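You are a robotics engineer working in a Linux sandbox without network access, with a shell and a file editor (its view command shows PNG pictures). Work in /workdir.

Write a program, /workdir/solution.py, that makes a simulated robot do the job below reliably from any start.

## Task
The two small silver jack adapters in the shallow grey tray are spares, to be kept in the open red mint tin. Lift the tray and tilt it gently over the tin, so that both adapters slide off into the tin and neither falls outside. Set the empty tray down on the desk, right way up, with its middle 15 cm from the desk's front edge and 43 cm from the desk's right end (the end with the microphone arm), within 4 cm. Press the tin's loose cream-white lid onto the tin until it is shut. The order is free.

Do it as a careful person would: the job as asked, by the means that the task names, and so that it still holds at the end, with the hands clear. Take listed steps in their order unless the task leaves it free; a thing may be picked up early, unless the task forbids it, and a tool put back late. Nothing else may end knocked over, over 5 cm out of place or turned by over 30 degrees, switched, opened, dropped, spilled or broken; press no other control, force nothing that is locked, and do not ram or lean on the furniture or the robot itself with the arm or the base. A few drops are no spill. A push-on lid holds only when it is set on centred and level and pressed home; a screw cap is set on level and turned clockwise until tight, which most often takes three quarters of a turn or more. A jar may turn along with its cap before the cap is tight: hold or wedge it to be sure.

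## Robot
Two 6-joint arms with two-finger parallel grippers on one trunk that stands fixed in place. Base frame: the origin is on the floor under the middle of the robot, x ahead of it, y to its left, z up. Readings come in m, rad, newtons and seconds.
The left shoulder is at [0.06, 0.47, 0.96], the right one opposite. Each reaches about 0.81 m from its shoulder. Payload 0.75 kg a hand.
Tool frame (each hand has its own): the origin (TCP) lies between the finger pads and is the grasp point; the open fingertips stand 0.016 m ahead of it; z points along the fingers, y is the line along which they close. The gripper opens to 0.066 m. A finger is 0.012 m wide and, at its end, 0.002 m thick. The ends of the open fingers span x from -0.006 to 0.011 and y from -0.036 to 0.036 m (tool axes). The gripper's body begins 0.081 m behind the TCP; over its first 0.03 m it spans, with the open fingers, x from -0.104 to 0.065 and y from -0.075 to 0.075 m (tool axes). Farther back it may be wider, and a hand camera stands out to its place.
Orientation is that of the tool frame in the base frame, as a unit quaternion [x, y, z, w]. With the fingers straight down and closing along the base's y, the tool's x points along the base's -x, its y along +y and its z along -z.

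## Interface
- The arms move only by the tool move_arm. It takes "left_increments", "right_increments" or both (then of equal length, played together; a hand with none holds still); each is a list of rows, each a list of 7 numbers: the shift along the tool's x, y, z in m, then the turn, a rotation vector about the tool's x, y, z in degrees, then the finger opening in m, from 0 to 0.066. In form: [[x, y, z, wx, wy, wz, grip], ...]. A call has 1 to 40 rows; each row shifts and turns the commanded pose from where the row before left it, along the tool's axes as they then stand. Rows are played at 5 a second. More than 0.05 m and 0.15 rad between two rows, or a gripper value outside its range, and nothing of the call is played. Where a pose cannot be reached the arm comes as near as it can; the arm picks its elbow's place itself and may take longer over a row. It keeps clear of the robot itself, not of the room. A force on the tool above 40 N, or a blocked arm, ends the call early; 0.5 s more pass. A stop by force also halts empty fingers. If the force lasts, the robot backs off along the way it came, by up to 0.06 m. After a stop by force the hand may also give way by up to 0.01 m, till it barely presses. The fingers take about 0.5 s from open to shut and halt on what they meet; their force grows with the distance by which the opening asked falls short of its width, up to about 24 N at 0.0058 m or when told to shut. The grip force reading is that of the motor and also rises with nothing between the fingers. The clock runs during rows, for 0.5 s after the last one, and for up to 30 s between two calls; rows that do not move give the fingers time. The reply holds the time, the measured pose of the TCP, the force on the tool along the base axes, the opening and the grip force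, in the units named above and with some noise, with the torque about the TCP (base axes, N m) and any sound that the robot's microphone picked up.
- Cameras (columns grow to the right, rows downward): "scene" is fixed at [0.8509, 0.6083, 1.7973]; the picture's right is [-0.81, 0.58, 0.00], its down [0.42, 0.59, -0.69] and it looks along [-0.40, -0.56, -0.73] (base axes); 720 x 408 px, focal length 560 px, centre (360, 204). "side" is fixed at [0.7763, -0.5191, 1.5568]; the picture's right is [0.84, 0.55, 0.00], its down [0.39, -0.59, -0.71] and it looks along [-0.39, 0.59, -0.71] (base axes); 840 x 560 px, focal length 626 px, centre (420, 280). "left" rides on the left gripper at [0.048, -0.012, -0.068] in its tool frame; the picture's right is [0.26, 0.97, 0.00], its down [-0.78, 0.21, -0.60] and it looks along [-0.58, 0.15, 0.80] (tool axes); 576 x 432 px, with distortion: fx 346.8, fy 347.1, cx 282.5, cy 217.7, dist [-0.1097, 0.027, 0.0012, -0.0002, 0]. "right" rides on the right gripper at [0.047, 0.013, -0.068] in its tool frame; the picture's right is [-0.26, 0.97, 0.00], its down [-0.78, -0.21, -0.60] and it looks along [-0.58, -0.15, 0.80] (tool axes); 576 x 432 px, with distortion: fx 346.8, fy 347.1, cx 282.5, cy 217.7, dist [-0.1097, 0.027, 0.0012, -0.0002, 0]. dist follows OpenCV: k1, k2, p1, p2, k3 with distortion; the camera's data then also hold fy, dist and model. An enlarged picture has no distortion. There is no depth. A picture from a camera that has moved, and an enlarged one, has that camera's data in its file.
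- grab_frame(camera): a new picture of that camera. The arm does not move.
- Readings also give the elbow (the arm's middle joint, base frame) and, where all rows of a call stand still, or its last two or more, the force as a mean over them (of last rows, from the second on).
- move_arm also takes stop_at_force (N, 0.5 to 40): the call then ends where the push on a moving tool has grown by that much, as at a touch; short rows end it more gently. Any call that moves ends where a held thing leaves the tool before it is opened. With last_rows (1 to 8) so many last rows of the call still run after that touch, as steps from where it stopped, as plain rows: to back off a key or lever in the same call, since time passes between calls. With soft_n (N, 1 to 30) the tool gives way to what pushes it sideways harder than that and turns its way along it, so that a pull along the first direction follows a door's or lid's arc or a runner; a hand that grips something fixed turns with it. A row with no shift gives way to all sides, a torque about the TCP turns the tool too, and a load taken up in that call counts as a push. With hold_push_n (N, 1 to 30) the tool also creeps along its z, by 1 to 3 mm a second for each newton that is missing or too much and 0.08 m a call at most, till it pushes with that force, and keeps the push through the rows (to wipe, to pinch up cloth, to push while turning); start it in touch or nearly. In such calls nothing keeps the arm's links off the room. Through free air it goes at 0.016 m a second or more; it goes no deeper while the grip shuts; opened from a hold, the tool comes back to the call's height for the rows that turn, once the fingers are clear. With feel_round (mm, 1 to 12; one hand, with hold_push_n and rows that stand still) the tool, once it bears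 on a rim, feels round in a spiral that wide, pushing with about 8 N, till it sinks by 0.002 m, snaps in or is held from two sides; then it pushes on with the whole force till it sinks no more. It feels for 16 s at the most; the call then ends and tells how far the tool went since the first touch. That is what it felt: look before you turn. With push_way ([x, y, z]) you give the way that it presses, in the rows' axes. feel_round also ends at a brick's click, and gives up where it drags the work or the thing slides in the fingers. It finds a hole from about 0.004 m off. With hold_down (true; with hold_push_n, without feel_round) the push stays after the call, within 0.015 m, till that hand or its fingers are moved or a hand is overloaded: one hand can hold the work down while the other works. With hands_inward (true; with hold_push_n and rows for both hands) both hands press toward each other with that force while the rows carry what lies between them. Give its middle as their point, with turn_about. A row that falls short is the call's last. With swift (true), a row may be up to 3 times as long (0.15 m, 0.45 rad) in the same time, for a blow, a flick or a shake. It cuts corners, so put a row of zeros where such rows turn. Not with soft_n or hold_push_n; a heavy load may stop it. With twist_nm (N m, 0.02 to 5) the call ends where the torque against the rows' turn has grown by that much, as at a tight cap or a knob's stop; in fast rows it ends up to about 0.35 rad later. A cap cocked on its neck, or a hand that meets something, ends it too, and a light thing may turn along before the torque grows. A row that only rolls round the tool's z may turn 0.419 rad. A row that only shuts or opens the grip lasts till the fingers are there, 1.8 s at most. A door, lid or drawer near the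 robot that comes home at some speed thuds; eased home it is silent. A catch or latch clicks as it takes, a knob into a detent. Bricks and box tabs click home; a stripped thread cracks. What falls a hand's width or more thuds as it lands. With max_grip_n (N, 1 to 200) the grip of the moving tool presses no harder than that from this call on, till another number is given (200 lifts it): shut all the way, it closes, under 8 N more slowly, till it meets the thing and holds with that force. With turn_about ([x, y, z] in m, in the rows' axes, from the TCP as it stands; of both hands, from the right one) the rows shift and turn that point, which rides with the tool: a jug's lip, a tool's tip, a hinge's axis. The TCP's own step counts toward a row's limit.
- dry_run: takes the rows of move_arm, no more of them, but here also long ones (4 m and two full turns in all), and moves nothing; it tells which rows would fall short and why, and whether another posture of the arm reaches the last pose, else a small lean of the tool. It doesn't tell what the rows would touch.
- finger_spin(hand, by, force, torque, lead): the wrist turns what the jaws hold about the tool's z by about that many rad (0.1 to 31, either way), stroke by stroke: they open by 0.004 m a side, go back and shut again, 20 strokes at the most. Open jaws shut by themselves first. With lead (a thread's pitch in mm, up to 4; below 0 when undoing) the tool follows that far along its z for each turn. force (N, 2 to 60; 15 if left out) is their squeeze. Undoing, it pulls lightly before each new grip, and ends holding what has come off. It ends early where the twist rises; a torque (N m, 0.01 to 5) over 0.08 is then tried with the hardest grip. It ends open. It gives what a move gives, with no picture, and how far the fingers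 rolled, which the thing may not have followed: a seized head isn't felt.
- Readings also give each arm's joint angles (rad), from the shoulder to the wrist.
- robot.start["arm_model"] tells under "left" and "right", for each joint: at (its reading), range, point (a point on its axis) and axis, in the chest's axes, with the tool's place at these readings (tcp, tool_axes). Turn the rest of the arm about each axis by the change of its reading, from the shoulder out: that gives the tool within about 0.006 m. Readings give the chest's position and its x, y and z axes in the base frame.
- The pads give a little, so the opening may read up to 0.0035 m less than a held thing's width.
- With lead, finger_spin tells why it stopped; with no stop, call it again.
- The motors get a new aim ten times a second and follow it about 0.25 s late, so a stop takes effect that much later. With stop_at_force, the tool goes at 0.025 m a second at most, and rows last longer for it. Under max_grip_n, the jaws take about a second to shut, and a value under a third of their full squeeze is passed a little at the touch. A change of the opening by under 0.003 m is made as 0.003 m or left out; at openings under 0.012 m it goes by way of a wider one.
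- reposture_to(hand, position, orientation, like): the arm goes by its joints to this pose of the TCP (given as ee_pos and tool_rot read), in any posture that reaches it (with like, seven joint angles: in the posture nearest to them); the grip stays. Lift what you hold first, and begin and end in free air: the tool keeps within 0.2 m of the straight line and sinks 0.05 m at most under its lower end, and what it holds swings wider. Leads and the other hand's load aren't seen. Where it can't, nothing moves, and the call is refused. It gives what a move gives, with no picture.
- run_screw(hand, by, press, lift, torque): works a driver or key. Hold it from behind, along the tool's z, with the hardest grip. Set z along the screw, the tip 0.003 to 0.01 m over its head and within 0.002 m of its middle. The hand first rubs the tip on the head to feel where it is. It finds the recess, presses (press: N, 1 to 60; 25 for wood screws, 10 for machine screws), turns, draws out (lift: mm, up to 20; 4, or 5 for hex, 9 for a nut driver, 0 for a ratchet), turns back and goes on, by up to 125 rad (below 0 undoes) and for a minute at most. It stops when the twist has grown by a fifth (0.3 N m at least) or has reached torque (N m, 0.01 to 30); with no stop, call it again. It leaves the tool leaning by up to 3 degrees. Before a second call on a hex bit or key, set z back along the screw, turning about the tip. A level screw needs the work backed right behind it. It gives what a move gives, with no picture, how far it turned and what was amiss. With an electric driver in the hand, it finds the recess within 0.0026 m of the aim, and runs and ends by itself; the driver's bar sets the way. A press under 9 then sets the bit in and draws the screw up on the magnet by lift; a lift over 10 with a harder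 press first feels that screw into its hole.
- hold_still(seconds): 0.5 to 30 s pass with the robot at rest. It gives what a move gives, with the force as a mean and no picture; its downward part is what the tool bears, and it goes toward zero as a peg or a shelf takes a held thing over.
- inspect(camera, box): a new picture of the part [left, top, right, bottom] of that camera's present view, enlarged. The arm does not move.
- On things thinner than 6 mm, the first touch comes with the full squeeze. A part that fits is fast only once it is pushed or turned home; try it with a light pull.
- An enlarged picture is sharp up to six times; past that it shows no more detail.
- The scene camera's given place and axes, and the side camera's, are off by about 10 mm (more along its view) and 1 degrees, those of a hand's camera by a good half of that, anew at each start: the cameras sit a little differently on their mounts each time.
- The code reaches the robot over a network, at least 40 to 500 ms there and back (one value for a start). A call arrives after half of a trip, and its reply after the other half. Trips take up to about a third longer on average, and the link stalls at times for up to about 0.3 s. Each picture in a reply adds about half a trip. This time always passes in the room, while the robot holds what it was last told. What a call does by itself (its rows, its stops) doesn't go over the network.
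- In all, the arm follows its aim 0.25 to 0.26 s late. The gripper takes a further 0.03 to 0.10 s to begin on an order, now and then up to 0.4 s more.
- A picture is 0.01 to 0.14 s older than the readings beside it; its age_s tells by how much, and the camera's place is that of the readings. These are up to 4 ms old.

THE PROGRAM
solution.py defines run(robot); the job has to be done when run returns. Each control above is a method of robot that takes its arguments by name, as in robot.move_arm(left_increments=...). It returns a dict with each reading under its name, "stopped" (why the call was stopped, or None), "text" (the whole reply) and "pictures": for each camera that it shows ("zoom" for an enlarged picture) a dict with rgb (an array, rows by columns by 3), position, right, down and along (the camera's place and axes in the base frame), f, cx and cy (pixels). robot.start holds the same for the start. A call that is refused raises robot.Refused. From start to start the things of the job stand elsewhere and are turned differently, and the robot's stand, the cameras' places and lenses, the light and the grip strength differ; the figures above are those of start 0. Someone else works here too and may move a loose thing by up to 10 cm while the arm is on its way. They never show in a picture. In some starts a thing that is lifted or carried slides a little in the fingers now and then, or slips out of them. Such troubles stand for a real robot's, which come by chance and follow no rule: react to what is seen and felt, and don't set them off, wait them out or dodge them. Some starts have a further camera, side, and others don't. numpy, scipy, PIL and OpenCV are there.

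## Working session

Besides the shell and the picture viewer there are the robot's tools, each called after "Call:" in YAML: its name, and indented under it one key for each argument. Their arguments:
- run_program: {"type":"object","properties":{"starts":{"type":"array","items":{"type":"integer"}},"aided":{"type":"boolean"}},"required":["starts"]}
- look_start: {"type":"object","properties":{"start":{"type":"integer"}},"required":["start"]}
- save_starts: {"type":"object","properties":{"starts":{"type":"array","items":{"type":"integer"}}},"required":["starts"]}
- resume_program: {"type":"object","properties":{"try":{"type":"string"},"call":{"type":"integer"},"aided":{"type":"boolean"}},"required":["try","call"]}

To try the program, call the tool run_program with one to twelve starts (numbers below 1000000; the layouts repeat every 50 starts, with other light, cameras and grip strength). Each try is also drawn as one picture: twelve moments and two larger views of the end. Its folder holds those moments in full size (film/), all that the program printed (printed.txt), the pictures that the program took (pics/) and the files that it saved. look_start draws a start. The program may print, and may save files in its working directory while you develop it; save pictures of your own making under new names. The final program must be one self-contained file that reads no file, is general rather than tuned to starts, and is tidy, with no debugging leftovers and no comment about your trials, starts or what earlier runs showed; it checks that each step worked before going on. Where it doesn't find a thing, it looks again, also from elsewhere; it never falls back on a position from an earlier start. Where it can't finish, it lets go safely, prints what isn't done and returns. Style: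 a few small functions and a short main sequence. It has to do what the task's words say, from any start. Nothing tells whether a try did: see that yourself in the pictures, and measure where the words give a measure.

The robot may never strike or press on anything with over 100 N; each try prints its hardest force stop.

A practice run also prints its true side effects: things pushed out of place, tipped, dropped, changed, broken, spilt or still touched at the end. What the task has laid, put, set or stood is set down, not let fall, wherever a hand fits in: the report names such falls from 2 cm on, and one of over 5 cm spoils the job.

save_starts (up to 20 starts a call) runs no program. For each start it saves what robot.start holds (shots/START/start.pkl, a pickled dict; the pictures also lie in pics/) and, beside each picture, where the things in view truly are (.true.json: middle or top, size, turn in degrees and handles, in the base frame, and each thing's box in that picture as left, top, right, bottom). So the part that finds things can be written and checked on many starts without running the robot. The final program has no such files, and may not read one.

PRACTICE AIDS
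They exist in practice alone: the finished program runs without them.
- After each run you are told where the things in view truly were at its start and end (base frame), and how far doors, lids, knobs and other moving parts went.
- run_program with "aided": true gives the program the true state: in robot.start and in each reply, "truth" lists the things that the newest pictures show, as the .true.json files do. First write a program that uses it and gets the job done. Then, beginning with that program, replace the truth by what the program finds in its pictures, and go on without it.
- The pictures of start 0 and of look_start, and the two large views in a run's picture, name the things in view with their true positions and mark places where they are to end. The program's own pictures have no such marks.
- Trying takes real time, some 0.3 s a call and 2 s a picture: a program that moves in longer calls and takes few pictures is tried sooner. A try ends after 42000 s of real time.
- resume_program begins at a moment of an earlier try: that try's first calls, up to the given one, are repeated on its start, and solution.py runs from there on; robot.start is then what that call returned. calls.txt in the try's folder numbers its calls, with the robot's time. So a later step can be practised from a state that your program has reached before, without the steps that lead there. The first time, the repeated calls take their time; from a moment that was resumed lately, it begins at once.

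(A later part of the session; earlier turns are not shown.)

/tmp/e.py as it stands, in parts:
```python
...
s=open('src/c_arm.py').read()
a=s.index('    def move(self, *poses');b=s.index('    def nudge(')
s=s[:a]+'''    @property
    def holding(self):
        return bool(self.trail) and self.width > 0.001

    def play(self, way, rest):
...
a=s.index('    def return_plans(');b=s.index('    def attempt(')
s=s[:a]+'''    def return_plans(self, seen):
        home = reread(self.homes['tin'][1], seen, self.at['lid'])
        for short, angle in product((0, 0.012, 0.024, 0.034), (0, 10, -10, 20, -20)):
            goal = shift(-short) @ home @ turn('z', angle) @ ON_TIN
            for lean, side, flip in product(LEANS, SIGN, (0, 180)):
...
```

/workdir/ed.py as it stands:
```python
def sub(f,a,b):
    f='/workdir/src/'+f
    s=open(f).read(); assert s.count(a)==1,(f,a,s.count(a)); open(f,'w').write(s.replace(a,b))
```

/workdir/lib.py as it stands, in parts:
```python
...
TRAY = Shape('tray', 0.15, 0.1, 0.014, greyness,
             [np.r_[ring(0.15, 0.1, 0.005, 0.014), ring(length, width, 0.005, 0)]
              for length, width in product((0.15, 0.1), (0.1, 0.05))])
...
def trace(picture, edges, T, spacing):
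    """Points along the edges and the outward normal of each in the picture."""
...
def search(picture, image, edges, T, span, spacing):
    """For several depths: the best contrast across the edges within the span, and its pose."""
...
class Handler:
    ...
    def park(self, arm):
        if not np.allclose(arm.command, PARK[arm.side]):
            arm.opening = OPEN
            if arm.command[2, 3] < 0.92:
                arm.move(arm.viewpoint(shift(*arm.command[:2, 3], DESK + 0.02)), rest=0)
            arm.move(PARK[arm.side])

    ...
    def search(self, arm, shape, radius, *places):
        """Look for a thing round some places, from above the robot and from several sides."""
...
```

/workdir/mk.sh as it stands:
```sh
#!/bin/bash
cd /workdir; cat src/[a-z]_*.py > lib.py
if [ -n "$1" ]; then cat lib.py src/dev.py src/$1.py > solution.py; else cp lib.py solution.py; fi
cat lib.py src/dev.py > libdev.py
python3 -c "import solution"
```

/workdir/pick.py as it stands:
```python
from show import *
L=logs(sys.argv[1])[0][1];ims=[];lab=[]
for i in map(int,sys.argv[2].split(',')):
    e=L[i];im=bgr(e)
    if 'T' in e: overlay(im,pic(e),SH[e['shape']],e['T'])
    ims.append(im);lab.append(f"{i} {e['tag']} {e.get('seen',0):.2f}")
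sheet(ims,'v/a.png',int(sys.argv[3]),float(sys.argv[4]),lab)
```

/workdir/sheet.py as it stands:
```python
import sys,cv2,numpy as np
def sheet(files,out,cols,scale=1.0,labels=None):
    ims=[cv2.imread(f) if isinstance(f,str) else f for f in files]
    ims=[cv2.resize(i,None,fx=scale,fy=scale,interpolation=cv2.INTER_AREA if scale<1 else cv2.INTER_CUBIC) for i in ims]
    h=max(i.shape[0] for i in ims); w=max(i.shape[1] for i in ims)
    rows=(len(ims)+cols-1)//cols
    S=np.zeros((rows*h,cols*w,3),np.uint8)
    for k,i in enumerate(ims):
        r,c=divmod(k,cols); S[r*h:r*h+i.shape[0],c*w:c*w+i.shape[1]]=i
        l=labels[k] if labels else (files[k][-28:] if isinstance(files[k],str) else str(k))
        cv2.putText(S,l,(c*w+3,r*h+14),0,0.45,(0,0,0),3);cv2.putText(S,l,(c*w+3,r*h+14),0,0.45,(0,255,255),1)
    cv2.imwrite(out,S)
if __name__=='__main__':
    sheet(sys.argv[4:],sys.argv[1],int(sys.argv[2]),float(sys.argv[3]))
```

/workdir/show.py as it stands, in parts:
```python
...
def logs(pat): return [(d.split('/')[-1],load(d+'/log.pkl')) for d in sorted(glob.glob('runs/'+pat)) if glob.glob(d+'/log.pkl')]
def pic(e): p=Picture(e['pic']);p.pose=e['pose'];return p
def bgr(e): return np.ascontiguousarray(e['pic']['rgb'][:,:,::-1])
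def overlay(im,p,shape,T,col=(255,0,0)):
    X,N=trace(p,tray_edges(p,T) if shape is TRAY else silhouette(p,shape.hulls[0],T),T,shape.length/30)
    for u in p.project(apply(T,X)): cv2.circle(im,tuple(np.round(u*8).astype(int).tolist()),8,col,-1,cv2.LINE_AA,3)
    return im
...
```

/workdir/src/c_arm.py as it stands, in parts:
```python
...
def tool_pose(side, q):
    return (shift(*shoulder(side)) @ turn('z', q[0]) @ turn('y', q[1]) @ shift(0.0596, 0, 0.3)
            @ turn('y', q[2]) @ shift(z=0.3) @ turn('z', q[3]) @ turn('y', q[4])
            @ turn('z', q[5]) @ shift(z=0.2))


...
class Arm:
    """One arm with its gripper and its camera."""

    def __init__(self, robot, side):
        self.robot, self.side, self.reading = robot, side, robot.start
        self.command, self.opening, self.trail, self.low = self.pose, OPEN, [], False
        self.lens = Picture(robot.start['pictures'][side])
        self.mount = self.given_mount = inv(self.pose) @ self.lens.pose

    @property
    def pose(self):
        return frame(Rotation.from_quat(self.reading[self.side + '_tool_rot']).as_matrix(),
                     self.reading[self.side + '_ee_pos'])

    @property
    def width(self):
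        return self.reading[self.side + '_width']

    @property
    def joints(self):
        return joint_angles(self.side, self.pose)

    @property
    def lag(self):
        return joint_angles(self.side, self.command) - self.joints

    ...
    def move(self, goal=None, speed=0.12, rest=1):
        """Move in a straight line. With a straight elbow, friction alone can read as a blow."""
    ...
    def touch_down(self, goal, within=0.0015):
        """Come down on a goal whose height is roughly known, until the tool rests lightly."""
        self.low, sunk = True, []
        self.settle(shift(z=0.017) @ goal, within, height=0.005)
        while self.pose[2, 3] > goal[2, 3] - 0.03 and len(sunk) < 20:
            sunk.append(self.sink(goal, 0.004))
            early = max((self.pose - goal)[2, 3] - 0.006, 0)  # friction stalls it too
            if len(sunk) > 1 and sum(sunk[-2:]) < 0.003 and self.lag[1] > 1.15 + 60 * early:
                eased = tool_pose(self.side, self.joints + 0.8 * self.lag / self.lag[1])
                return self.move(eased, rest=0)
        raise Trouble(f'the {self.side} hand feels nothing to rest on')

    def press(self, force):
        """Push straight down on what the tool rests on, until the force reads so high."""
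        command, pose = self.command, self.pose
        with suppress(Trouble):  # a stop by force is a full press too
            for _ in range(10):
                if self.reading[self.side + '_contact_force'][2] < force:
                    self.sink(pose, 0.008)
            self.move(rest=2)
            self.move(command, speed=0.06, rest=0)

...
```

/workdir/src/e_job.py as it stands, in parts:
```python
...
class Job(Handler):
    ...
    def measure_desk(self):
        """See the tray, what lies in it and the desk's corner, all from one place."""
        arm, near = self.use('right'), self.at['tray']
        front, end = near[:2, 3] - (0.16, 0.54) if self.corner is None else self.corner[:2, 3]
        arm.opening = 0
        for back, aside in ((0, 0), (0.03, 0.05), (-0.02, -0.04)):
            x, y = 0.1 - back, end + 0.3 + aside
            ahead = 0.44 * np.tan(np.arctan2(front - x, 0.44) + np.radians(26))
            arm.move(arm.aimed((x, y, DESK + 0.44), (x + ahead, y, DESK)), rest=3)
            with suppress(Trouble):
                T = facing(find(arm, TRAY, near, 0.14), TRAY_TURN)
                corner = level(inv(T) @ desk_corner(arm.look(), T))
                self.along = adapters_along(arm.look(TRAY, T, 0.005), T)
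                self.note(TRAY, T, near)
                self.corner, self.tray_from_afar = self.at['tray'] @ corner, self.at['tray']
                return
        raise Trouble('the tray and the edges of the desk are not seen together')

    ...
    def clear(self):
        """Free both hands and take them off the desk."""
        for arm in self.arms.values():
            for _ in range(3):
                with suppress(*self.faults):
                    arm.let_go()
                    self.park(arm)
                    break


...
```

```bash
cd /workdir; python3 - <<'E'
import glob,re
for f in sorted(glob.glob('runs/0[23]*/trace.txt')):
    rows=[l for l in open(f) if ' POUR ' in l];seq=[]
    for l in rows:
        m=re.search(r'POUR (\d+) (\S+) tin (\S+) lip (\S+),(\S+) gap (\S+) ad (.*)',l)
        if not m: continue
        ad=[list(map(int,a.split(','))) for a in eval(m[7])]
        seq.append((int(m[1]),int(m[2]),sorted([a for a in ad if a[2]>60],key=lambda a:-a[2]),ad))
    ev=[f"{p[1]}-{q[1]}:{'/'.join(str(a[0]) for a in p[2])}" for p,q in zip(seq,seq[1:]) if len(q[2])<len(p[2])]
    out=[a for s in seq for a in s[3] if a[2]<7 and (abs(a[0])>33 or abs(a[1])>25)]
    if ev: print(f[5:-10],ev,'OUT' if out else '')
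E
```

```text
028_start20 ['86-93:21/-11', '106-113:-15'] 
033_start0 ['86-93:11/-18', '107-114:-17'] 
033_start18 ['86-93:17/-12', '107-114:-9'] 
033_start36 ['83-92:5/-22', '102-111:-19'] 
033_start38 ['86-93:19/-9', '100-108:-14'] 
034_start0 ['93-101:16/-13', '107-114:-15'] 
034_start18 ['86-93:8/-19', '107-114:-19'] 
034_start20 ['84-93:13/-17', '107-114:-18'] 
034_start36 ['100-106:24/-8', '106-114:-5'] OUT
034_start6 ['85-93:24/-5', '107-114:-7'] 
035_start18 ['86-93:7/-21', '107-114:-10'] 
035_start36 ['87-93:1/-28', '107-114:-18'] 
035_start38 ['86-93:12/-16', '102-109:-8'] 
035_start39 ['102-108:17/-19', '108-114:-8'] 
036_start18 ['85-91:29/1', '107-114:-18'] 
036_start20 ['85-94:11/-19', '103-110:-7'] 
036_start25 ['86-93:8/-20', '107-114:-10'] 
036_start39 ['89-93:34/5', '107-64:73'] OUT
038_start0 ['87-95:8/-20', '107-114:-15'] 
038_start25 ['94-100:13/-18', '107-113:-14'] 
038_start38 ['85-93:5/-23', '107-114:-16'] 
038_start39 ['87-94:-1/-30', '108-115:-21'] 
039_start1 ['85-97:6/-25', '104-110:-24'] 
039_start15 ['86-93:15/-16', '107-115:-12'] 
039_start28 ['87-96:4/-25', '107-114:-19'] 
039_start3 ['85-94:4/-25', '108-114:-18'] 
039_start31 ['88-95:13/-15', '106-114:-13'] 
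```

```bash
cd /workdir; python3 - <<'E'
import glob,re
import numpy as np
free=[]
for f in glob.glob('runs/03[3-9]*/moves.txt'):
    prev=None
    for l in open(f):
        m=re.search(r'^(\d+) (\w) (\S+) pose (\S+) .* F (\[.*?\]) q (\[.*?\]) lag (\[.*?\])',l)
        z=float(m[4].split(',')[2]);F=eval(m[5])
        if 'sink<touch_down' in m[3] and prev and prev[0]==m[2] and prev[1]-z>2.5: free.append((F[2],eval(m[7])[1],round(prev[1]-z,1),f[5:-10],m[1]))
        prev=(m[2],z)
free.sort();print(len(free),np.percentile([f[0] for f in free],[50,90,99]),free[-6:])
E
cat > /tmp/e5.py <<'E'
from ed import sub
sub('c_arm.py',"""            if len(sunk) > 1 and sum(sunk[-2:]) < 0.003 and self.lag[1] > 1.15 + 60 * early:
                eased = tool_pose(self.side, self.joints + 0.8 * self.lag / self.lag[1])
                return self.move(eased, rest=0)
""","""            stalled = len(sunk) > 1 and sum(sunk[-2:]) < 0.003 and self.lag[1] > 1.15 + 60 * early
            if stalled or self.push > 22:
                eased = self.joints + self.lag * 0.8 / max(self.lag[1], 0.8)
                return self.move(tool_pose(self.side, eased), rest=0)
""")
sub('c_arm.py',"""    @property
    def joints(self):""","""    @property
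    def push(self):
        return self.reading[self.side + '_contact_force'][2]

    @property
    def joints(self):""")
sub('c_arm.py',"if self.reading[self.side + '_contact_force'][2] < force:","if self.push < force:")
sub('e_job.py',"""        arm.opening = 0
        for back""","""        self.park(arm)
        arm.opening = 0
        for back""")
E
PYTHONPATH=. python3 /tmp/e5.py; ./mk.sh log
```

```text
1043 [ 5.  7. 10.] [(11, 0.4, 6.6, '038_start25', '124'), (11, 0.6, 3.0, '039_start1', '297'), (12, 0.0, 3.9, '034_start20', '424'), (14, 1.1, 3.8, '039_start31', '277'), (15, 0.2, 5.9, '035_start38', '229'), (16, 0.4, 3.3, '035_start38', '242')]
```

Call:
run_program:
  starts: [4,10,11,14,16,17,19,21]
  aided: true

```text
start 4: the program ran to its end; ended at 1234 s after 1052 calls; force stops 3, the hardest at 40 N; side effects: none; picture: runs/044_start4/film.png
truly, at the start (base frame, m): badge blank tray middle [0.4, -0.18, 0.807], turned -90.0 degrees; mint tin middle [0.514, 0.035, 0.835], turned 129.0 degrees; jack adapter middle [0.4, -0.196, 0.809], turned -90.0 degrees; jack adapter middle [0.409, -0.171, 0.809], turned -90.0 degrees; studio desk top [0.42, -0.01, 0.8], turned -90.0 degrees; microphone boom middle [0.422, -0.336, 1.223], turned to 45.0 degrees (shut -5.0, open 45.0); mint tin lid middle [0.4, 0.1, 0.806], turned -90.0 degrees; headphones middle [0.421, 0.345, 0.842], turned -70.0 degrees; gate pedal footswitch middle [0.566, -0.192, 0.847], slid to -0.0 (shut 0.0, open 0.004); pick box lid middle [0.62, -0.035, 0.849], turned -78.0 degrees; chorus pedal footswitch middle [0.596, -0.117, 0.847], slid to -0.0 (shut 0.0, open 0.004)
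truly, at the end (base frame, m): badge blank tray middle [0.372, -0.274, 0.807], turned -114.0 degrees; mint tin middle [0.528, 0.029, 0.835], turned 125.0 degrees; jack adapter middle [0.534, 0.038, 0.808], turned 121.0 degrees; jack adapter middle [0.521, 0.02, 0.808], turned 139.0 degrees; studio desk top [0.42, -0.01, 0.8], turned -90.0 degrees; headphones middle [0.421, 0.345, 0.842], turned -70.0 degrees; microphone boom middle [0.422, -0.336, 1.223], turned to 45.0 degrees (shut -5.0, open 45.0); headphone lead middle [0.395, 0.523, 0.808]; right arrow key middle [0.267, -0.091, 0.678], slid to -0.0 (shut 0.0, open 0.002); down arrow key middle [0.267, -0.072, 0.678], slid to -0.0 (shut 0.0, open 0.002); microphone arm middle [0.295, -0.629, 0.965], turned to -20.0 degrees (shut -20.0, open 80.0); left arrow key middle [0.267, -0.052, 0.678], slid to -0.0 (shut 0.0, open 0.002); gate pedal footswitch middle [0.566, -0.192, 0.847], slid to -0.0 (shut 0.0, open 0.004); right control key middle [0.267, 0.004, 0.678], slid to -0.0 (shut 0.0, open 0.002); mint tin lid middle [0.527, 0.031, 0.876], turned -54.0 degrees; gate pedal middle [0.6, -0.195, 0.82], turned -95.0 degrees
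truly, parts that move: microphone boom turns from -5 (shut) to 45 (open) degrees: 45 at the start, 45 to 45 on the way, 45 at the end; gate pedal footswitch slides from 0 (shut) to 4 (open) mm: -0 at the start, -0 to -0 on the way, -0 at the end; chorus pedal footswitch slides from 0 (shut) to 4 (open) mm: -0 at the start, -0 to -0 on the way, -0 at the end; right arrow key slides from 0 (shut) to 2 (open) mm: -0 at the start, -0 to -0 on the way, -0 at the end; down arrow key slides from 0 (shut) to 2 (open) mm: -0 at the start, -0 to -0 on the way, -0 at the end; left arrow key slides from 0 (shut) to 2 (open) mm: -0 at the start, -0 to -0 on the way, -0 at the end; monitor controller mono switch turns from 0 (shut) to 38 (open) degrees: -0 at the start, -0 to -0 on the way, -0 at the end; monitor controller mute switch turns from 0 (shut) to 38 (open) degrees: -0 at the start, -0 to -0 on the way, -0 at the end
Trouble: the tray does not get to its goal.
Trouble: the adapters are not both seen in the tin.
Trouble: the lid does not hold.
Trouble: the tin is not seen where it should be.
Trouble: the lid does not hold.
Trouble: the lid does not hold.
The job is done.

start 10: the program ran to its end; ended at 504 s after 383 calls; force stops 0; side effects: none; picture: runs/044_start10/film.png
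truly, at the start (base frame, m): badge blank tray middle [0.4, -0.13, 0.807], turned -90.0 degrees; mint tin middle [0.321, 0.052, 0.835], turned 168.0 degrees; jack adapter middle [0.4, -0.146, 0.809], turned -90.0 degrees; jack adapter middle [0.409, -0.121, 0.809], turned -90.0 degrees; studio desk top [0.42, 0.04, 0.8], turned -90.0 degrees; microphone boom middle [0.422, -0.286, 1.223], turned to 45.0 degrees (shut -5.0, open 45.0); mint tin lid middle [0.4, 0.15, 0.806], turned -90.0 degrees; gate pedal footswitch middle [0.566, -0.142, 0.847], slid to -0.0 (shut 0.0, open 0.004); headphones middle [0.421, 0.394, 0.842], turned -70.0 degrees; preamp power switch middle [0.632, -0.24, 0.911], turned to 38.0 degrees (shut 0.0, open 38.0); pick box lid middle [0.62, 0.015, 0.849], turned -78.0 degrees; chorus pedal footswitch middle [0.596, -0.067, 0.847], slid to -0.0 (shut 0.0, open 0.004)
truly, at the end (base frame, m): badge blank tray middle [0.384, -0.269, 0.807], turned -117.0 degrees; mint tin middle [0.297, -0.034, 0.835], turned 160.0 degrees; jack adapter middle [0.298, -0.047, 0.808], turned 161.0 degrees; jack adapter middle [0.296, -0.027, 0.808], turned 143.0 degrees; studio desk top [0.42, 0.04, 0.8], turned -90.0 degrees; headphones middle [0.421, 0.394, 0.842], turned -70.0 degrees; mint tin lid middle [0.297, -0.034, 0.876], turned -18.0 degrees; microphone arm middle [0.294, -0.579, 0.965], turned to -20.0 degrees (shut -20.0, open 80.0); microphone boom middle [0.422, -0.286, 1.223], turned to 45.0 degrees (shut -5.0, open 45.0); left control key middle [0.267, 0.286, 0.678], slid to -0.0 (shut 0.0, open 0.002); left alt key middle [0.267, 0.257, 0.678], slid to -0.0 (shut 0.0, open 0.002); function key middle [0.267, 0.232, 0.678], slid to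 -0.0 (shut 0.0, open 0.002); space bar middle [0.267, 0.16, 0.678], slid to -0.0 (shut 0.0, open 0.002); headphone lead middle [0.396, 0.573, 0.808]; right arrow key middle [0.267, -0.041, 0.678], slid to -0.0 (shut 0.0, open 0.002); gate pedal footswitch middle [0.566, -0.142, 0.847], slid to -0.0 (shut 0.0, open 0.004)
truly, parts that move: microphone boom turns from -5 (shut) to 45 (open) degrees: 45 at the start, 45 to 45 on the way, 45 at the end; gate pedal footswitch slides from 0 (shut) to 4 (open) mm: -0 at the start, -0 to -0 on the way, -0 at the end; preamp power switch turns from 0 (shut) to 38 (open) degrees: 38 at the start, 38 to 38 on the way, 38 at the end; chorus pedal footswitch slides from 0 (shut) to 4 (open) mm: -0 at the start, -0 to -0 on the way, -0 at the end; microphone arm turns from -20 (shut) to 80 (open) degrees: -20 at the start, -20 to -20 on the way, -20 at the end; function key slides from 0 (shut) to 2 (open) mm: -0 at the start, -0 to -0 on the way, -0 at the end; space bar slides from 0 (shut) to 2 (open) mm: -0 at the start, -0 to -0 on the way, -0 at the end; left alt key slides from 0 (shut) to 2 (open) mm: -0 at the start, -0 to -0 on the way, -0 at the end
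Trouble: the tin is not seen where it should be.
Trouble: the adapters are not both seen in the tin.
The job is done.

start 11: the program ran to its end; ended at 486 s after 398 calls; force stops 1, the hardest at 40 N; side effects: none; picture: runs/044_start11/film.png
truly, at the start (base frame, m): badge blank tray middle [0.45, -0.13, 0.807], turned -90.0 degrees; mint tin middle [0.356, 0.04, 0.835], turned 73.0 degrees; jack adapter middle [0.45, -0.146, 0.809], turned -90.0 degrees; jack adapter middle [0.459, -0.121, 0.809], turned -90.0 degrees; studio desk top [0.47, 0.04, 0.8], turned -90.0 degrees; microphone boom middle [0.472, -0.286, 1.223], turned to 45.0 degrees (shut -5.0, open 45.0); mint tin lid middle [0.45, 0.15, 0.806], turned -90.0 degrees; gate pedal footswitch middle [0.616, -0.142, 0.847], slid to -0.0 (shut 0.0, open 0.004)
truly, at the end (base frame, m): badge blank tray middle [0.441, -0.251, 0.807], turned -111.0 degrees; mint tin middle [0.353, 0.048, 0.835], turned 65.0 degrees; jack adapter middle [0.34, 0.051, 0.808], turned -115.0 degrees; jack adapter middle [0.352, 0.052, 0.808], turned 64.0 degrees; studio desk top [0.47, 0.04, 0.8], turned -90.0 degrees; headphones middle [0.471, 0.394, 0.842], turned -70.0 degrees; mint tin lid middle [0.353, 0.048, 0.876], turned -116.0 degrees; microphone arm middle [0.344, -0.579, 0.965], turned to -20.0 degrees (shut -20.0, open 80.0); microphone boom middle [0.472, -0.286, 1.223], turned to 45.0 degrees (shut -5.0, open 45.0); computer mouse middle [0.39, -0.43, 0.679], turned -98.0 degrees; right arrow key middle [0.317, -0.041, 0.678], slid to -0.0 (shut 0.0, open 0.002); down arrow key middle [0.317, -0.022, 0.678], slid to -0.0 (shut 0.0, open 0.002); left arrow key middle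 [0.317, -0.002, 0.678], slid to -0.0 (shut 0.0, open 0.002); right alt key middle [0.317, 0.084, 0.678], slid to -0.0 (shut 0.0, open 0.002); headphone lead middle [0.446, 0.573, 0.808]; computer keyboard middle [0.359, 0.12, 0.667], turned -90.0 degrees
truly, parts that move: microphone boom turns from -5 (shut) to 45 (open) degrees: 45 at the start, 45 to 45 on the way, 45 at the end; gate pedal footswitch slides from 0 (shut) to 4 (open) mm: -0 at the start, -0 to -0 on the way, -0 at the end; microphone arm turns from -20 (shut) to 80 (open) degrees: -20 at the start, -20 to -20 on the way, -20 at the end; function key slides from 0 (shut) to 2 (open) mm: -0 at the start, -0 to -0 on the way, -0 at the end; space bar slides from 0 (shut) to 2 (open) mm: -0 at the start, -0 to -0 on the way, -0 at the end; left alt key slides from 0 (shut) to 2 (open) mm: -0 at the start, -0 to -0 on the way, -0 at the end; x key slides from 0 (shut) to 2 (open) mm: -0 at the start, -0 to -0 on the way, -0 at the end; right alt key slides from 0 (shut) to 2 (open) mm: -0 at the start, -0 to -0 on the way, -0 at the end
Trouble: the adapters are not both seen in the tin.
The job is done.

start 14: the program ran to its end; ended at 979 s after 762 calls; force stops 0; side effects: none; picture: runs/044_start14/film.png
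truly, at the start (base frame, m): badge blank tray middle [0.45, -0.13, 0.807], turned -90.0 degrees; mint tin middle [0.557, 0.056, 0.835], turned -96.0 degrees; jack adapter middle [0.45, -0.146, 0.809], turned -90.0 degrees; jack adapter middle [0.459, -0.121, 0.809], turned -90.0 degrees; studio desk top [0.47, 0.04, 0.8], turned -90.0 degrees; microphone boom middle [0.472, -0.286, 1.223], turned to 45.0 degrees (shut -5.0, open 45.0); mint tin lid middle [0.45, 0.15, 0.806], turned -90.0 degrees; headphones middle [0.471, 0.395, 0.842], turned -70.0 degrees
truly, at the end (base frame, m): badge blank tray middle [0.436, -0.246, 0.807], turned -113.0 degrees; mint tin middle [0.559, 0.05, 0.835], turned -96.0 degrees; jack adapter middle [0.554, 0.049, 0.808], turned 83.0 degrees; jack adapter middle [0.543, 0.053, 0.808], turned 84.0 degrees; studio desk top [0.47, 0.04, 0.8], turned -90.0 degrees; headphones middle [0.471, 0.395, 0.842], turned -70.0 degrees; microphone arm middle [0.345, -0.579, 0.965], turned to -20.0 degrees (shut -20.0, open 80.0); microphone boom middle [0.472, -0.286, 1.223], turned to 45.0 degrees (shut -5.0, open 45.0); computer mouse middle [0.39, -0.43, 0.679], turned -98.0 degrees; right arrow key middle [0.317, -0.041, 0.678], slid to -0.0 (shut 0.0, open 0.002); headphone lead middle [0.445, 0.573, 0.808]; up arrow key middle [0.337, -0.022, 0.678], slid to -0.0 (shut 0.0, open 0.002); computer keyboard middle [0.359, 0.12, 0.667], turned -90.0 degrees; mint tin lid middle [0.559, 0.05, 0.876], turned -94.0 degrees; gate pedal footswitch middle [0.616, -0.142, 0.847], slid to -0.0 (shut 0.0, open 0.004)
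truly, parts that move: microphone boom turns from -5 (shut) to 45 (open) degrees: 45 at the start, 45 to 45 on the way, 45 at the end; microphone arm turns from -20 (shut) to 80 (open) degrees: -20 at the start, -20 to -20 on the way, -20 at the end; right arrow key slides from 0 (shut) to 2 (open) mm: -0 at the start, -0 to -0 on the way, -0 at the end; down arrow key slides from 0 (shut) to 2 (open) mm: -0 at the start, -0 to -0 on the way, -0 at the end; function key slides from 0 (shut) to 2 (open) mm: -0 at the start, -0 to -0 on the way, -0 at the end; c key slides from 0 (shut) to 2 (open) mm: -0 at the start, -0 to -0 on the way, -0 at the end; v key slides from 0 (shut) to 2 (open) mm: -0 at the start, -0 to -0 on the way, -0 at the end; left alt key slides from 0 (shut) to 2 (open) mm: -0 at the start, -0 to -0 on the way, -0 at the end
Trouble: the tray does not get to its goal.
Trouble: the tray does not get to its goal.
Trouble: the adapters are not both seen in the tin.
The job is done.

start 16: the program ran to its end; ended at 514 s after 443 calls; force stops 0; side effects: none; picture: runs/044_start16/film.png
truly, at the start (base frame, m): badge blank tray middle [0.4, -0.13, 0.807], turned -90.0 degrees; mint tin middle [0.359, 0.052, 0.835], turned 101.0 degrees; jack adapter middle [0.4, -0.146, 0.809], turned -90.0 degrees; jack adapter middle [0.409, -0.121, 0.809], turned -90.0 degrees; studio desk top [0.42, 0.04, 0.8], turned -90.0 degrees; microphone boom middle [0.422, -0.286, 1.223], turned to 45.0 degrees (shut -5.0, open 45.0); mint tin lid middle [0.4, 0.15, 0.806], turned -90.0 degrees; headphones middle [0.421, 0.394, 0.842], turned -70.0 degrees; gate pedal footswitch middle [0.566, -0.142, 0.847], slid to -0.0 (shut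 0.0, open 0.004); chorus pedal footswitch middle [0.596, -0.067, 0.847], slid to -0.0 (shut 0.0, open 0.004); preamp power switch middle [0.632, -0.24, 0.911], turned to 38.0 degrees (shut 0.0, open 38.0)
truly, at the end (base frame, m): badge blank tray middle [0.372, -0.242, 0.807], turned -120.0 degrees; mint tin middle [0.355, 0.06, 0.835], turned 101.0 degrees; jack adapter middle [0.367, 0.066, 0.808], turned 111.0 degrees; jack adapter middle [0.35, 0.065, 0.808], turned 126.0 degrees; studio desk top [0.42, 0.04, 0.8], turned -90.0 degrees; headphones middle [0.421, 0.394, 0.842], turned -70.0 degrees; mint tin lid middle [0.355, 0.06, 0.876], turned -78.0 degrees; microphone arm middle [0.294, -0.579, 0.965], turned to -20.0 degrees (shut -20.0, open 80.0); microphone boom middle [0.422, -0.286, 1.223], turned to 45.0 degrees (shut -5.0, open 45.0); space bar middle [0.267, 0.16, 0.678], slid to -0.0 (shut 0.0, open 0.002); right arrow key middle [0.267, -0.041, 0.678], slid to -0.0 (shut 0.0, open 0.002); headphone lead middle [0.396, 0.573, 0.808]; down arrow key middle [0.267, -0.022, 0.678], slid to -0.0 (shut 0.0, open 0.002); gate pedal footswitch middle [0.566, -0.142, 0.847], slid to -0.0 (shut 0.0, open 0.004); computer keyboard middle [0.309, 0.12, 0.667], turned -90.0 degrees; right alt key middle [0.267, 0.084, 0.678], slid to -0.0 (shut 0.0, open 0.002)
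truly, parts that move: microphone boom turns from -5 (shut) to 45 (open) degrees: 45 at the start, 45 to 45 on the way, 45 at the end; gate pedal footswitch slides from 0 (shut) to 4 (open) mm: -0 at the start, -0 to -0 on the way, -0 at the end; chorus pedal footswitch slides from 0 (shut) to 4 (open) mm: -0 at the start, -0 to -0 on the way, -0 at the end; preamp power switch turns from 0 (shut) to 38 (open) degrees: 38 at the start, 38 to 38 on the way, 38 at the end; microphone arm turns from -20 (shut) to 80 (open) degrees: -20 at the start, -20 to -20 on the way, -20 at the end; right arrow key slides from 0 (shut) to 2 (open) mm: -0 at the start, -0 to -0 on the way, -0 at the end; function key slides from 0 (shut) to 2 (open) mm: -0 at the start, -0 to -0 on the way, -0 at the end; space bar slides from 0 (shut) to 2 (open) mm: -0 at the start, -0 to -0 on the way, -0 at the end
Trouble: the adapters are not both seen in the tin.
The job is done.

start 17: the program ran to its end; ended at 490 s after 393 calls; force stops 0; side effects: none; picture: runs/044_start17/film.png
truly, at the start (base frame, m): badge blank tray middle [0.45, -0.18, 0.807], turned -90.0 degrees; mint tin middle [0.551, 0.077, 0.835], turned 103.0 degrees; jack adapter middle [0.45, -0.196, 0.809], turned -90.0 degrees; jack adapter middle [0.459, -0.171, 0.809], turned -90.0 degrees; studio desk top [0.47, -0.01, 0.8], turned -90.0 degrees; microphone boom middle [0.472, -0.336, 1.223], turned to 45.0 degrees (shut -5.0, open 45.0); mint tin lid middle [0.45, 0.1, 0.806], turned -90.0 degrees; headphones middle [0.471, 0.344, 0.842], turned -70.0 degrees; gate pedal footswitch middle [0.616, -0.192, 0.847], slid to -0.0 (shut 0.0, open 0.004); chorus pedal footswitch middle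 [0.646, -0.118, 0.847], slid to -0.0 (shut 0.0, open 0.004); preamp power switch middle [0.682, -0.29, 0.911], turned to 38.0 degrees (shut 0.0, open 38.0)
truly, at the end (base frame, m): badge blank tray middle [0.43, -0.284, 0.807], turned -113.0 degrees; mint tin middle [0.569, 0.075, 0.835], turned 102.0 degrees; jack adapter middle [0.577, 0.08, 0.808], turned 89.0 degrees; jack adapter middle [0.558, 0.078, 0.808], turned -67.0 degrees; studio desk top [0.47, -0.01, 0.8], turned -90.0 degrees; headphones middle [0.471, 0.344, 0.842], turned -70.0 degrees; microphone boom middle [0.472, -0.336, 1.223], turned to 45.0 degrees (shut -5.0, open 45.0); right arrow key middle [0.317, -0.091, 0.678], slid to -0.0 (shut 0.0, open 0.002); headphone lead middle [0.446, 0.523, 0.808]; down arrow key middle [0.317, -0.072, 0.678], slid to -0.0 (shut 0.0, open 0.002); microphone arm middle [0.344, -0.629, 0.965], turned to -20.0 degrees (shut -20.0, open 80.0); up arrow key middle [0.337, -0.072, 0.678], slid to -0.0 (shut 0.0, open 0.002); left arrow key middle [0.317, -0.052, 0.678], slid to -0.0 (shut 0.0, open 0.002); computer mouse middle [0.39, -0.48, 0.679], turned -98.0 degrees; right shift key middle [0.341, -0.006, 0.678], slid to -0.0 (shut 0.0, open 0.002); mint tin lid middle [0.569, 0.075, 0.876], turned -78.0 degrees
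truly, parts that move: microphone boom turns from -5 (shut) to 45 (open) degrees: 45 at the start, 45 to 45 on the way, 45 at the end; gate pedal footswitch slides from 0 (shut) to 4 (open) mm: -0 at the start, -0 to -0 on the way, -0 at the end; chorus pedal footswitch slides from 0 (shut) to 4 (open) mm: -0 at the start, -0 to -0 on the way, -0 at the end; preamp power switch turns from 0 (shut) to 38 (open) degrees: 38 at the start, 38 to 38 on the way, 38 at the end; right arrow key slides from 0 (shut) to 2 (open) mm: -0 at the start, -0 to -0 on the way, -0 at the end; down arrow key slides from 0 (shut) to 2 (open) mm: -0 at the start, -0 to -0 on the way, -0 at the end; left arrow key slides from 0 (shut) to 2 (open) mm: -0 at the start, -0 to -0 on the way, -0 at the end; left alt key slides from 0 (shut) to 2 (open) mm: -0 at the start, -0 to -0 on the way, -0 at the end
Trouble: the adapters are not both seen in the tin.
Trouble: the lid does not hold.
The job is done.

start 19: the program ran to its end; ended at 561 s after 400 calls; force stops 0; side effects: none; picture: runs/044_start19/film.png
truly, at the start (base frame, m): badge blank tray middle [0.45, -0.13, 0.807], turned -90.0 degrees; mint tin middle [0.354, 0.059, 0.835], turned 120.0 degrees; jack adapter middle [0.45, -0.146, 0.809], turned -90.0 degrees; jack adapter middle [0.459, -0.121, 0.809], turned -90.0 degrees; studio desk top [0.47, 0.04, 0.8], turned -90.0 degrees; microphone boom middle [0.472, -0.286, 1.223], turned to 45.0 degrees (shut -5.0, open 45.0); mint tin lid middle [0.45, 0.15, 0.806], turned -90.0 degrees; gate pedal footswitch middle [0.616, -0.142, 0.847], slid to -0.0 (shut 0.0, open 0.004); headphones middle [0.471, 0.395, 0.842], turned -70.0 degrees;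 preamp power switch middle [0.682, -0.239, 0.911], turned to 38.0 degrees (shut 0.0, open 38.0); microphone arm middle [0.345, -0.579, 0.965], turned to -20.0 degrees (shut -20.0, open 80.0); chorus pedal footswitch middle [0.646, -0.067, 0.847], slid to -0.0 (shut 0.0, open 0.004); preamp phantom switch middle [0.682, -0.285, 0.902], turned to -0.0 degrees (shut 0.0, open 38.0)
truly, at the end (base frame, m): badge blank tray middle [0.426, -0.263, 0.807], turned -108.0 degrees; mint tin middle [0.352, 0.057, 0.835], turned 117.0 degrees; jack adapter middle [0.344, 0.05, 0.808], turned 122.0 degrees; jack adapter middle [0.354, 0.056, 0.808], turned 126.0 degrees; studio desk top [0.47, 0.04, 0.8], turned -90.0 degrees; headphones middle [0.471, 0.395, 0.842], turned -70.0 degrees; mint tin lid middle [0.352, 0.057, 0.876], turned -64.0 degrees; microphone arm middle [0.345, -0.579, 0.965], turned to -20.0 degrees (shut -20.0, open 80.0); microphone boom middle [0.472, -0.286, 1.223], turned to 45.0 degrees (shut -5.0, open 45.0); space bar middle [0.317, 0.16, 0.678], slid to -0.0 (shut 0.0, open 0.002); right arrow key middle [0.317, -0.041, 0.678], slid to -0.0 (shut 0.0, open 0.002); down arrow key middle [0.317, -0.022, 0.678], slid to -0.0 (shut 0.0, open 0.002); headphone lead middle [0.445, 0.573, 0.808]; left arrow key middle [0.317, -0.002, 0.678], slid to -0.0 (shut 0.0, open 0.002); right alt key middle [0.317, 0.084, 0.678], slid to -0.0 (shut 0.0, open 0.002); computer keyboard middle [0.359, 0.12, 0.667], turned -90.0 degrees
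truly, parts that move: microphone boom turns from -5 (shut) to 45 (open) degrees: 45 at the start, 45 to 45 on the way, 45 at the end; gate pedal footswitch slides from 0 (shut) to 4 (open) mm: -0 at the start, -0 to -0 on the way, -0 at the end; preamp power switch turns from 0 (shut) to 38 (open) degrees: 38 at the start, 38 to 38 on the way, 38 at the end; microphone arm turns from -20 (shut) to 80 (open) degrees: -20 at the start, -20 to -20 on the way, -20 at the end; chorus pedal footswitch slides from 0 (shut) to 4 (open) mm: -0 at the start, -0 to -0 on the way, -0 at the end; preamp phantom switch turns from 0 (shut) to 38 (open) degrees: -0 at the start, -0 to -0 on the way, -0 at the end; function key slides from 0 (shut) to 2 (open) mm: -0 at the start, -0 to -0 on the way, -0 at the end; left alt key slides from 0 (shut) to 2 (open) mm: -0 at the start, -0 to -0 on the way, -0 at the end
Trouble: the adapters are not both seen in the tin.
Trouble: the left arm has stopped in row 1 (left hand): the held thing left the tool; the commanded pose is now the measured one.
The job is done.

start 21: the program ran to its end; ended at 2379 s after 1856 calls; force stops 0; side effects: none; picture: runs/044_start21/film.png
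truly, at the start (base frame, m): badge blank tray middle [0.45, -0.13, 0.807], turned -90.0 degrees; mint tin middle [0.562, -0.034, 0.835], turned -47.0 degrees; jack adapter middle [0.45, -0.146, 0.809], turned -90.0 degrees; jack adapter middle [0.459, -0.121, 0.809], turned -90.0 degrees; studio desk top [0.47, 0.04, 0.8], turned -90.0 degrees; microphone boom middle [0.472, -0.286, 1.223], turned to 45.0 degrees (shut -5.0, open 45.0); mint tin lid middle [0.45, 0.15, 0.806], turned -90.0 degrees; gate pedal footswitch middle [0.616, -0.142, 0.847], slid to -0.0 (shut 0.0, open 0.004); microphone arm middle [0.345, -0.579, 0.965], turned to -20.0 degrees (shut -20.0, open 80.0); preamp power switch middle [0.682, -0.239, 0.911], turned to 38.0 degrees (shut 0.0, open 38.0); headphones middle [0.471, 0.395, 0.842], turned -70.0 degrees
truly, at the end (base frame, m): badge blank tray middle [0.468, -0.236, 0.807], turned -117.0 degrees; mint tin middle [0.562, -0.034, 0.835], turned -47.0 degrees; jack adapter middle [0.486, -0.195, 0.808], turned -90.0 degrees; jack adapter middle [0.513, -0.209, 0.808], turned -137.0 degrees; studio desk top [0.47, 0.04, 0.8], turned -90.0 degrees; headphones middle [0.471, 0.395, 0.842], turned -70.0 degrees; microphone arm middle [0.345, -0.579, 0.965], turned to -20.0 degrees (shut -20.0, open 80.0); mint tin lid middle [0.45, 0.15, 0.806], turned -90.0 degrees; microphone boom middle [0.472, -0.286, 1.223], turned to 45.0 degrees (shut -5.0, open 45.0); computer mouse middle [0.39, -0.43, 0.679], turned -98.0 degrees; right arrow key middle [0.317, -0.041, 0.678], slid to -0.0 (shut 0.0, open 0.002); down arrow key middle [0.317, -0.022, 0.678], slid to -0.0 (shut 0.0, open 0.002); headphone lead middle [0.445, 0.573, 0.808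]; up arrow key middle [0.337, -0.022, 0.678], slid to -0.0 (shut 0.0, open 0.002); left arrow key middle [0.317, -0.002, 0.678], slid to -0.0 (shut 0.0, open 0.002); computer keyboard middle [0.359, 0.12, 0.667], turned -90.0 degrees
truly, parts that move: microphone boom turns from -5 (shut) to 45 (open) degrees: 45 at the start, 45 to 45 on the way, 45 at the end; gate pedal footswitch slides from 0 (shut) to 4 (open) mm: -0 at the start, -0 to -0 on the way, -0 at the end; microphone arm turns from -20 (shut) to 80 (open) degrees: -20 at the start, -20 to -20 on the way, -20 at the end; preamp power switch turns from 0 (shut) to 38 (open) degrees: 38 at the start, 38 to 38 on the way, 38 at the end; right control key slides from 0 (shut) to 2 (open) mm: -0 at the start, -0 to -0 on the way, -0 at the end; function key slides from 0 (shut) to 2 (open) mm: -0 at the start, -0 to -0 on the way, -0 at the end; left alt key slides from 0 (shut) to 2 (open) mm: -0 at the start, -0 to -0 on the way, -0 at the end; space bar slides from 0 (shut) to 2 (open) mm: -0 at the start, -0 to -0 on the way, -0 at the end
Trouble: the tray does not get to its goal.
Trouble: the tray does not get to its goal.
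Trouble: the tray does not get to its goal.
Trouble: the tray does not get to its goal.
Trouble: the tray does not get to its goal.
Trouble: the tray does not get to its goal.
Trouble: the tray does not get to its goal.
Trouble: the tray does not get to its goal.
Trouble: the tray does not get to its goal.
Trouble: the right hand feels nothing to rest on.
Not done: pouring the adapters into the tin, setting the tray down at its goal, shutting the tin, putting the tin back, seeing both adapters in the tin.
```

```bash
cd /workdir; grep -E "DESK|took tray|examine tray|take tray|measure_desk|ANCHOR" runs/044_start21/trace.txt | cut -c1-125 | head -32; grep -h "STOP" runs/044_*/trace.txt | cut -c1-60;  grep -H ANCHOR runs/044_*/trace.txt | cut -c6-90 | head
```

```text
12 #3 measure_desk tray 0.52 531,-124,778/-2,-2,88 G 12,1,-22 E 81,6,-22/-2
13 #4 measure_desk tray 0.54 518,-123,791/0,-4,90 G -1,2,-9 E 68,7,-9/-0
16 #5 measure_desk tray 0.57 561,-80,757/-6,0,86 G 39,30,-43 E 110,50,-43/-4
18 DESK 336,-705,800/0,0,-4 tray rel 180,639,-0/0,0,90 true 160,550
21 #8 examine tray 0.46 458,-126,796/-2,0,90 G -33,-7,-4 E 8,4,-4/0
22 #9 examine tray 0.18 488,-117,820/2,-5,-1 G -33,-13,20 E 38,13,20/89
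28 #11 examine tray 0.77 458,-125,800/-3,1,90 G -5,-5,0 E 8,5,0/-0
42 #15 measure_desk tray 0.74 499,-146,817/-4,0,87 G -22,-18,17 E 49,-16,17/-3
44 DESK 310,-660,800/0,0,-3 tray rel 162,523,0/0,0,90 true 160,550
47 #18 examine tray 0.74 458,-126,798/-3,1,90 G -5,-4,-2 E 8,4,-2/-0
49 #19 take tray 0.41 458,-123,800/-4,1,90 G -1,3,2 E 7,7,0/-0
59 took tray right lean 20 to 482,-238,800/0,0,65
77 #20 measure_desk tray 0.19 434,-238,831/2,1,65 G -39,-9,31 E -34,17,31/-0
78 #21 measure_desk tray 0.19 435,-238,830/1,1,65 G -38,-10,30 E -33,17,30/-0
81 #22 measure_desk tray 0.16 449,-221,806/1,1,64 G -13,-7,6 E -19,34,6/-1
82 #23 measure_desk tray 0.16 450,-221,805/2,0,65 G -12,-7,5 E -18,34,5/-0
85 #24 measure_desk tray 0.22 508,-273,804/-1,-2,63 G 32,-25,4 E 40,-18,4/-2
86 #25 measure_desk tray 0.39 527,-269,795/-7,-1,62 G 50,-22,-5 E 58,-14,-5/-3
86 measure_desk TROUBLE the tray and the edges of the desk are not seen together
89 #26 examine tray 0.77 477,-252,802/-3,0,65 G -6,-5,2 E 8,3,2/-0
91 #27 take tray 0.39 477,-251,800/-4,-0,65 G 0,1,-2 E 9,4,-0/-0
103 took tray right lean 20 to 482,-238,800/0,0,65
124 #28 measure_desk tray 0.18 459,-230,800/1,2,64 G -12,-7,0 E -11,21,0/-1
125 #29 measure_desk tray 0.18 465,-229,794/2,0,65 G -6,-6,-6 E -5,22,-6/0
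128 #30 measure_desk tray 0.16 455,-217,802/1,-0,65 G -10,-6,2 E -15,34,2/-0
129 #31 measure_desk tray 0.16 444,-218,812/0,2,63 G -21,-7,12 E -26,33,12/-2
132 #32 measure_desk tray 0.21 441,-251,825/1,2,65 G -33,-10,25 E -29,-0,25/-0
133 #33 measure_desk tray 0.21 505,-272,811/-2,-1,63 G 29,-28,11 E 35,-21,11/-2
133 measure_desk TROUBLE the tray and the edges of the desk are not seen together
136 #34 examine tray 0.75 478,-249,802/-3,0,65 G -7,-5,2 E 8,2,2/0
138 #35 take tray 0.40 479,-248,800/-3,-0,65 G 1,1,-2 E 8,4,-0/0
150 took tray right lean 20 to 482,-238,800/0,0,65
336 STOP left elbow 68 stopped in row 1 (left hand): the for
339 STOP left elbow 70 stopped in row 1 (left hand): the hel
704 STOP left elbow 61 stopped in row 1 (left hand): the for
846 STOP left elbow 59 stopped in row 1 (left hand): the for
989 STOP left elbow 58 stopped in row 1 (left hand): the for
```

```bash
cd /workdir; python3 pick.py 044_start21 3,5,8,15,20,25 3 0.85
```

```text
(no output)
```

View /workdir/v/a.png

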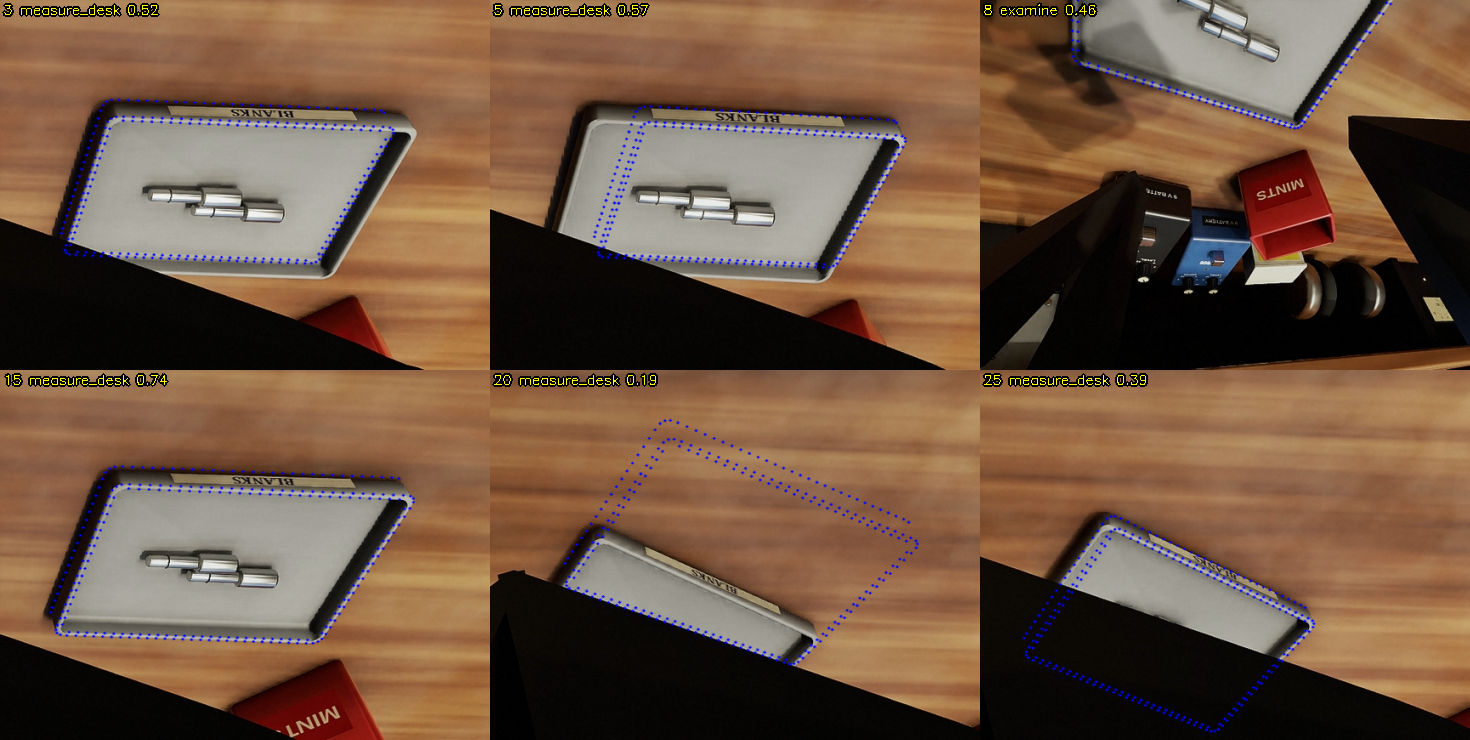

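```bash
cd /workdir; for s in 21 4 14; do echo == $s; grep -E "DESK|search tray|measure_desk tray" runs/044_start$s/trace.txt | cut -c1-100 | head -$([ $s = 21 ] && echo 1 || echo 15); done; python3 - <<'E'
from show import *
ims=[];lab=[]
for s,ks in ((21,(0,1)),(4,(1,2)),(14,(1,2))):
    L=logs(f'044_start{s}')[0][1];D=[(i,e) for i,e in enumerate(L) if e['tag']=='desk']
    for k in ks:
        i,e=D[k];ims.append(overlay(bgr(e),pic(e),TRAY,e['T']));lab.append(f'{s} {i}')
sheet(ims,'v/a.png',3,.85,lab)
E
```

```text
== 21
7 #2 search tray 0.83 476,-131,816/-4,-0,88 G -23,-2,16 E 26,-1,16/-2
== 4
7 #2 search tray 0.84 421,-206,802/-2,3,89 G -6,1,2 E 21,-25,2/-1
12 #3 measure_desk tray 0.73 404,-207,773/2,2,88 G 16,5,-27 E 4,-27,-27/-2
14 DESK 223,-739,800/0,0,-2 tray rel 158,539,0/0,0,90 true 160,550
31 #10 measure_desk tray 0.43 410,-206,771/-4,7,85 G 18,16,-29 E 10,-26,-29/-5
32 #11 measure_desk tray 0.45 417,-196,752/2,2,88 G 24,25,-48 E 17,-16,-48/-2
35 #12 measure_desk tray 0.35 444,-204,771/-7,-0,90 G 24,18,-29 E 43,-24,-29/0
36 #13 measure_desk tray 0.36 443,-206,773/-7,2,88 G 23,16,-27 E 42,-25,-28/-2
39 #14 measure_desk tray 0.53 397,-198,774/2,2,88 G 7,0,-26 E -3,-18,-26/-2
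40 #15 measure_desk tray 0.53 397,-198,774/2,1,88 G 7,0,-26 E -3,-17,-26/-2
72 #18 measure_desk tray 0.62 368,-312,771/1,1,65 G 10,-0,-29 E 5,-26,-29/-2
74 DESK 230,-769,800/0,0,-1 tray rel 126,461,0/0,0,66 true 123,444
109 #23 measure_desk tray 0.77 362,-339,772/-0,5,63 G 10,4,-28 E -2,-13,-28/-3
111 DESK 214,-707,800/0,0,-3 tray rel 128,375,0/0,0,66 true 124,405
144 #28 measure_desk tray 0.10 322,-298,810/3,-1,23 G -10,4,10 E -48,-26,10/-42
145 #29 measure_desk tray 0.26 347,-290,783/0,3,64 G -13,9,-17 E -23,-17,-17/-1
== 14
7 #2 search tray 0.83 444,-143,788/1,0,88 G 5,1,-12 E -6,-13,-12/-2
12 #3 measure_desk tray 0.74 448,-134,790/1,-1,88 G 1,1,-10 E -2,-4,-10/-2
14 DESK 272,-676,800/0,0,-1 tray rel 162,547,0/0,0,90 true 160,550
32 #10 measure_desk tray 0.68 447,-134,790/1,-0,88 G -0,-1,-10 E -2,-4,-10/-2
34 DESK 271,-679,800/0,0,-1 tray rel 162,549,-0/0,0,90 true 160,550
70 #15 measure_desk tray 0.46 437,-262,787/-3,4,66 G 7,2,-13 E -1,-1,-13/-3
71 #16 measure_desk tray 0.45 447,-263,766/-2,3,66 G 17,0,-34 E 9,-3,-34/-3
74 #17 measure_desk tray 0.48 450,-274,764/-4,3,66 G 24,-4,-36 E 12,-13,-36/-3
75 #18 measure_desk tray 0.47 451,-274,763/-4,3,66 G 24,-4,-37 E 12,-13,-37/-3
78 #19 measure_desk tray 0.49 433,-259,796/1,0,67 G 3,-4,-4 E -5,1,-4/-2
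79 #20 measure_desk tray 0.49 447,-247,775/2,-1,68 G 17,8,-25 E 9,13,-25/-1
114 #23 measure_desk tray 0.47 441,-266,763/-2,2,67 G 18,1,-37 E 10,-2,-37/-2
115 #24 measure_desk tray 0.47 441,-266,763/-1,2,67 G 18,1,-37 E 10,-2,-37/-2
118 #25 measure_desk tray 0.51 443,-278,762/-3,3,66 G 23,-4,-38 E 12,-13,-38/-3
119 #26 measure_desk tray 0.51 443,-277,763/-3,2,67 G 22,-1,-37 E 11,-13,-37/-2
```

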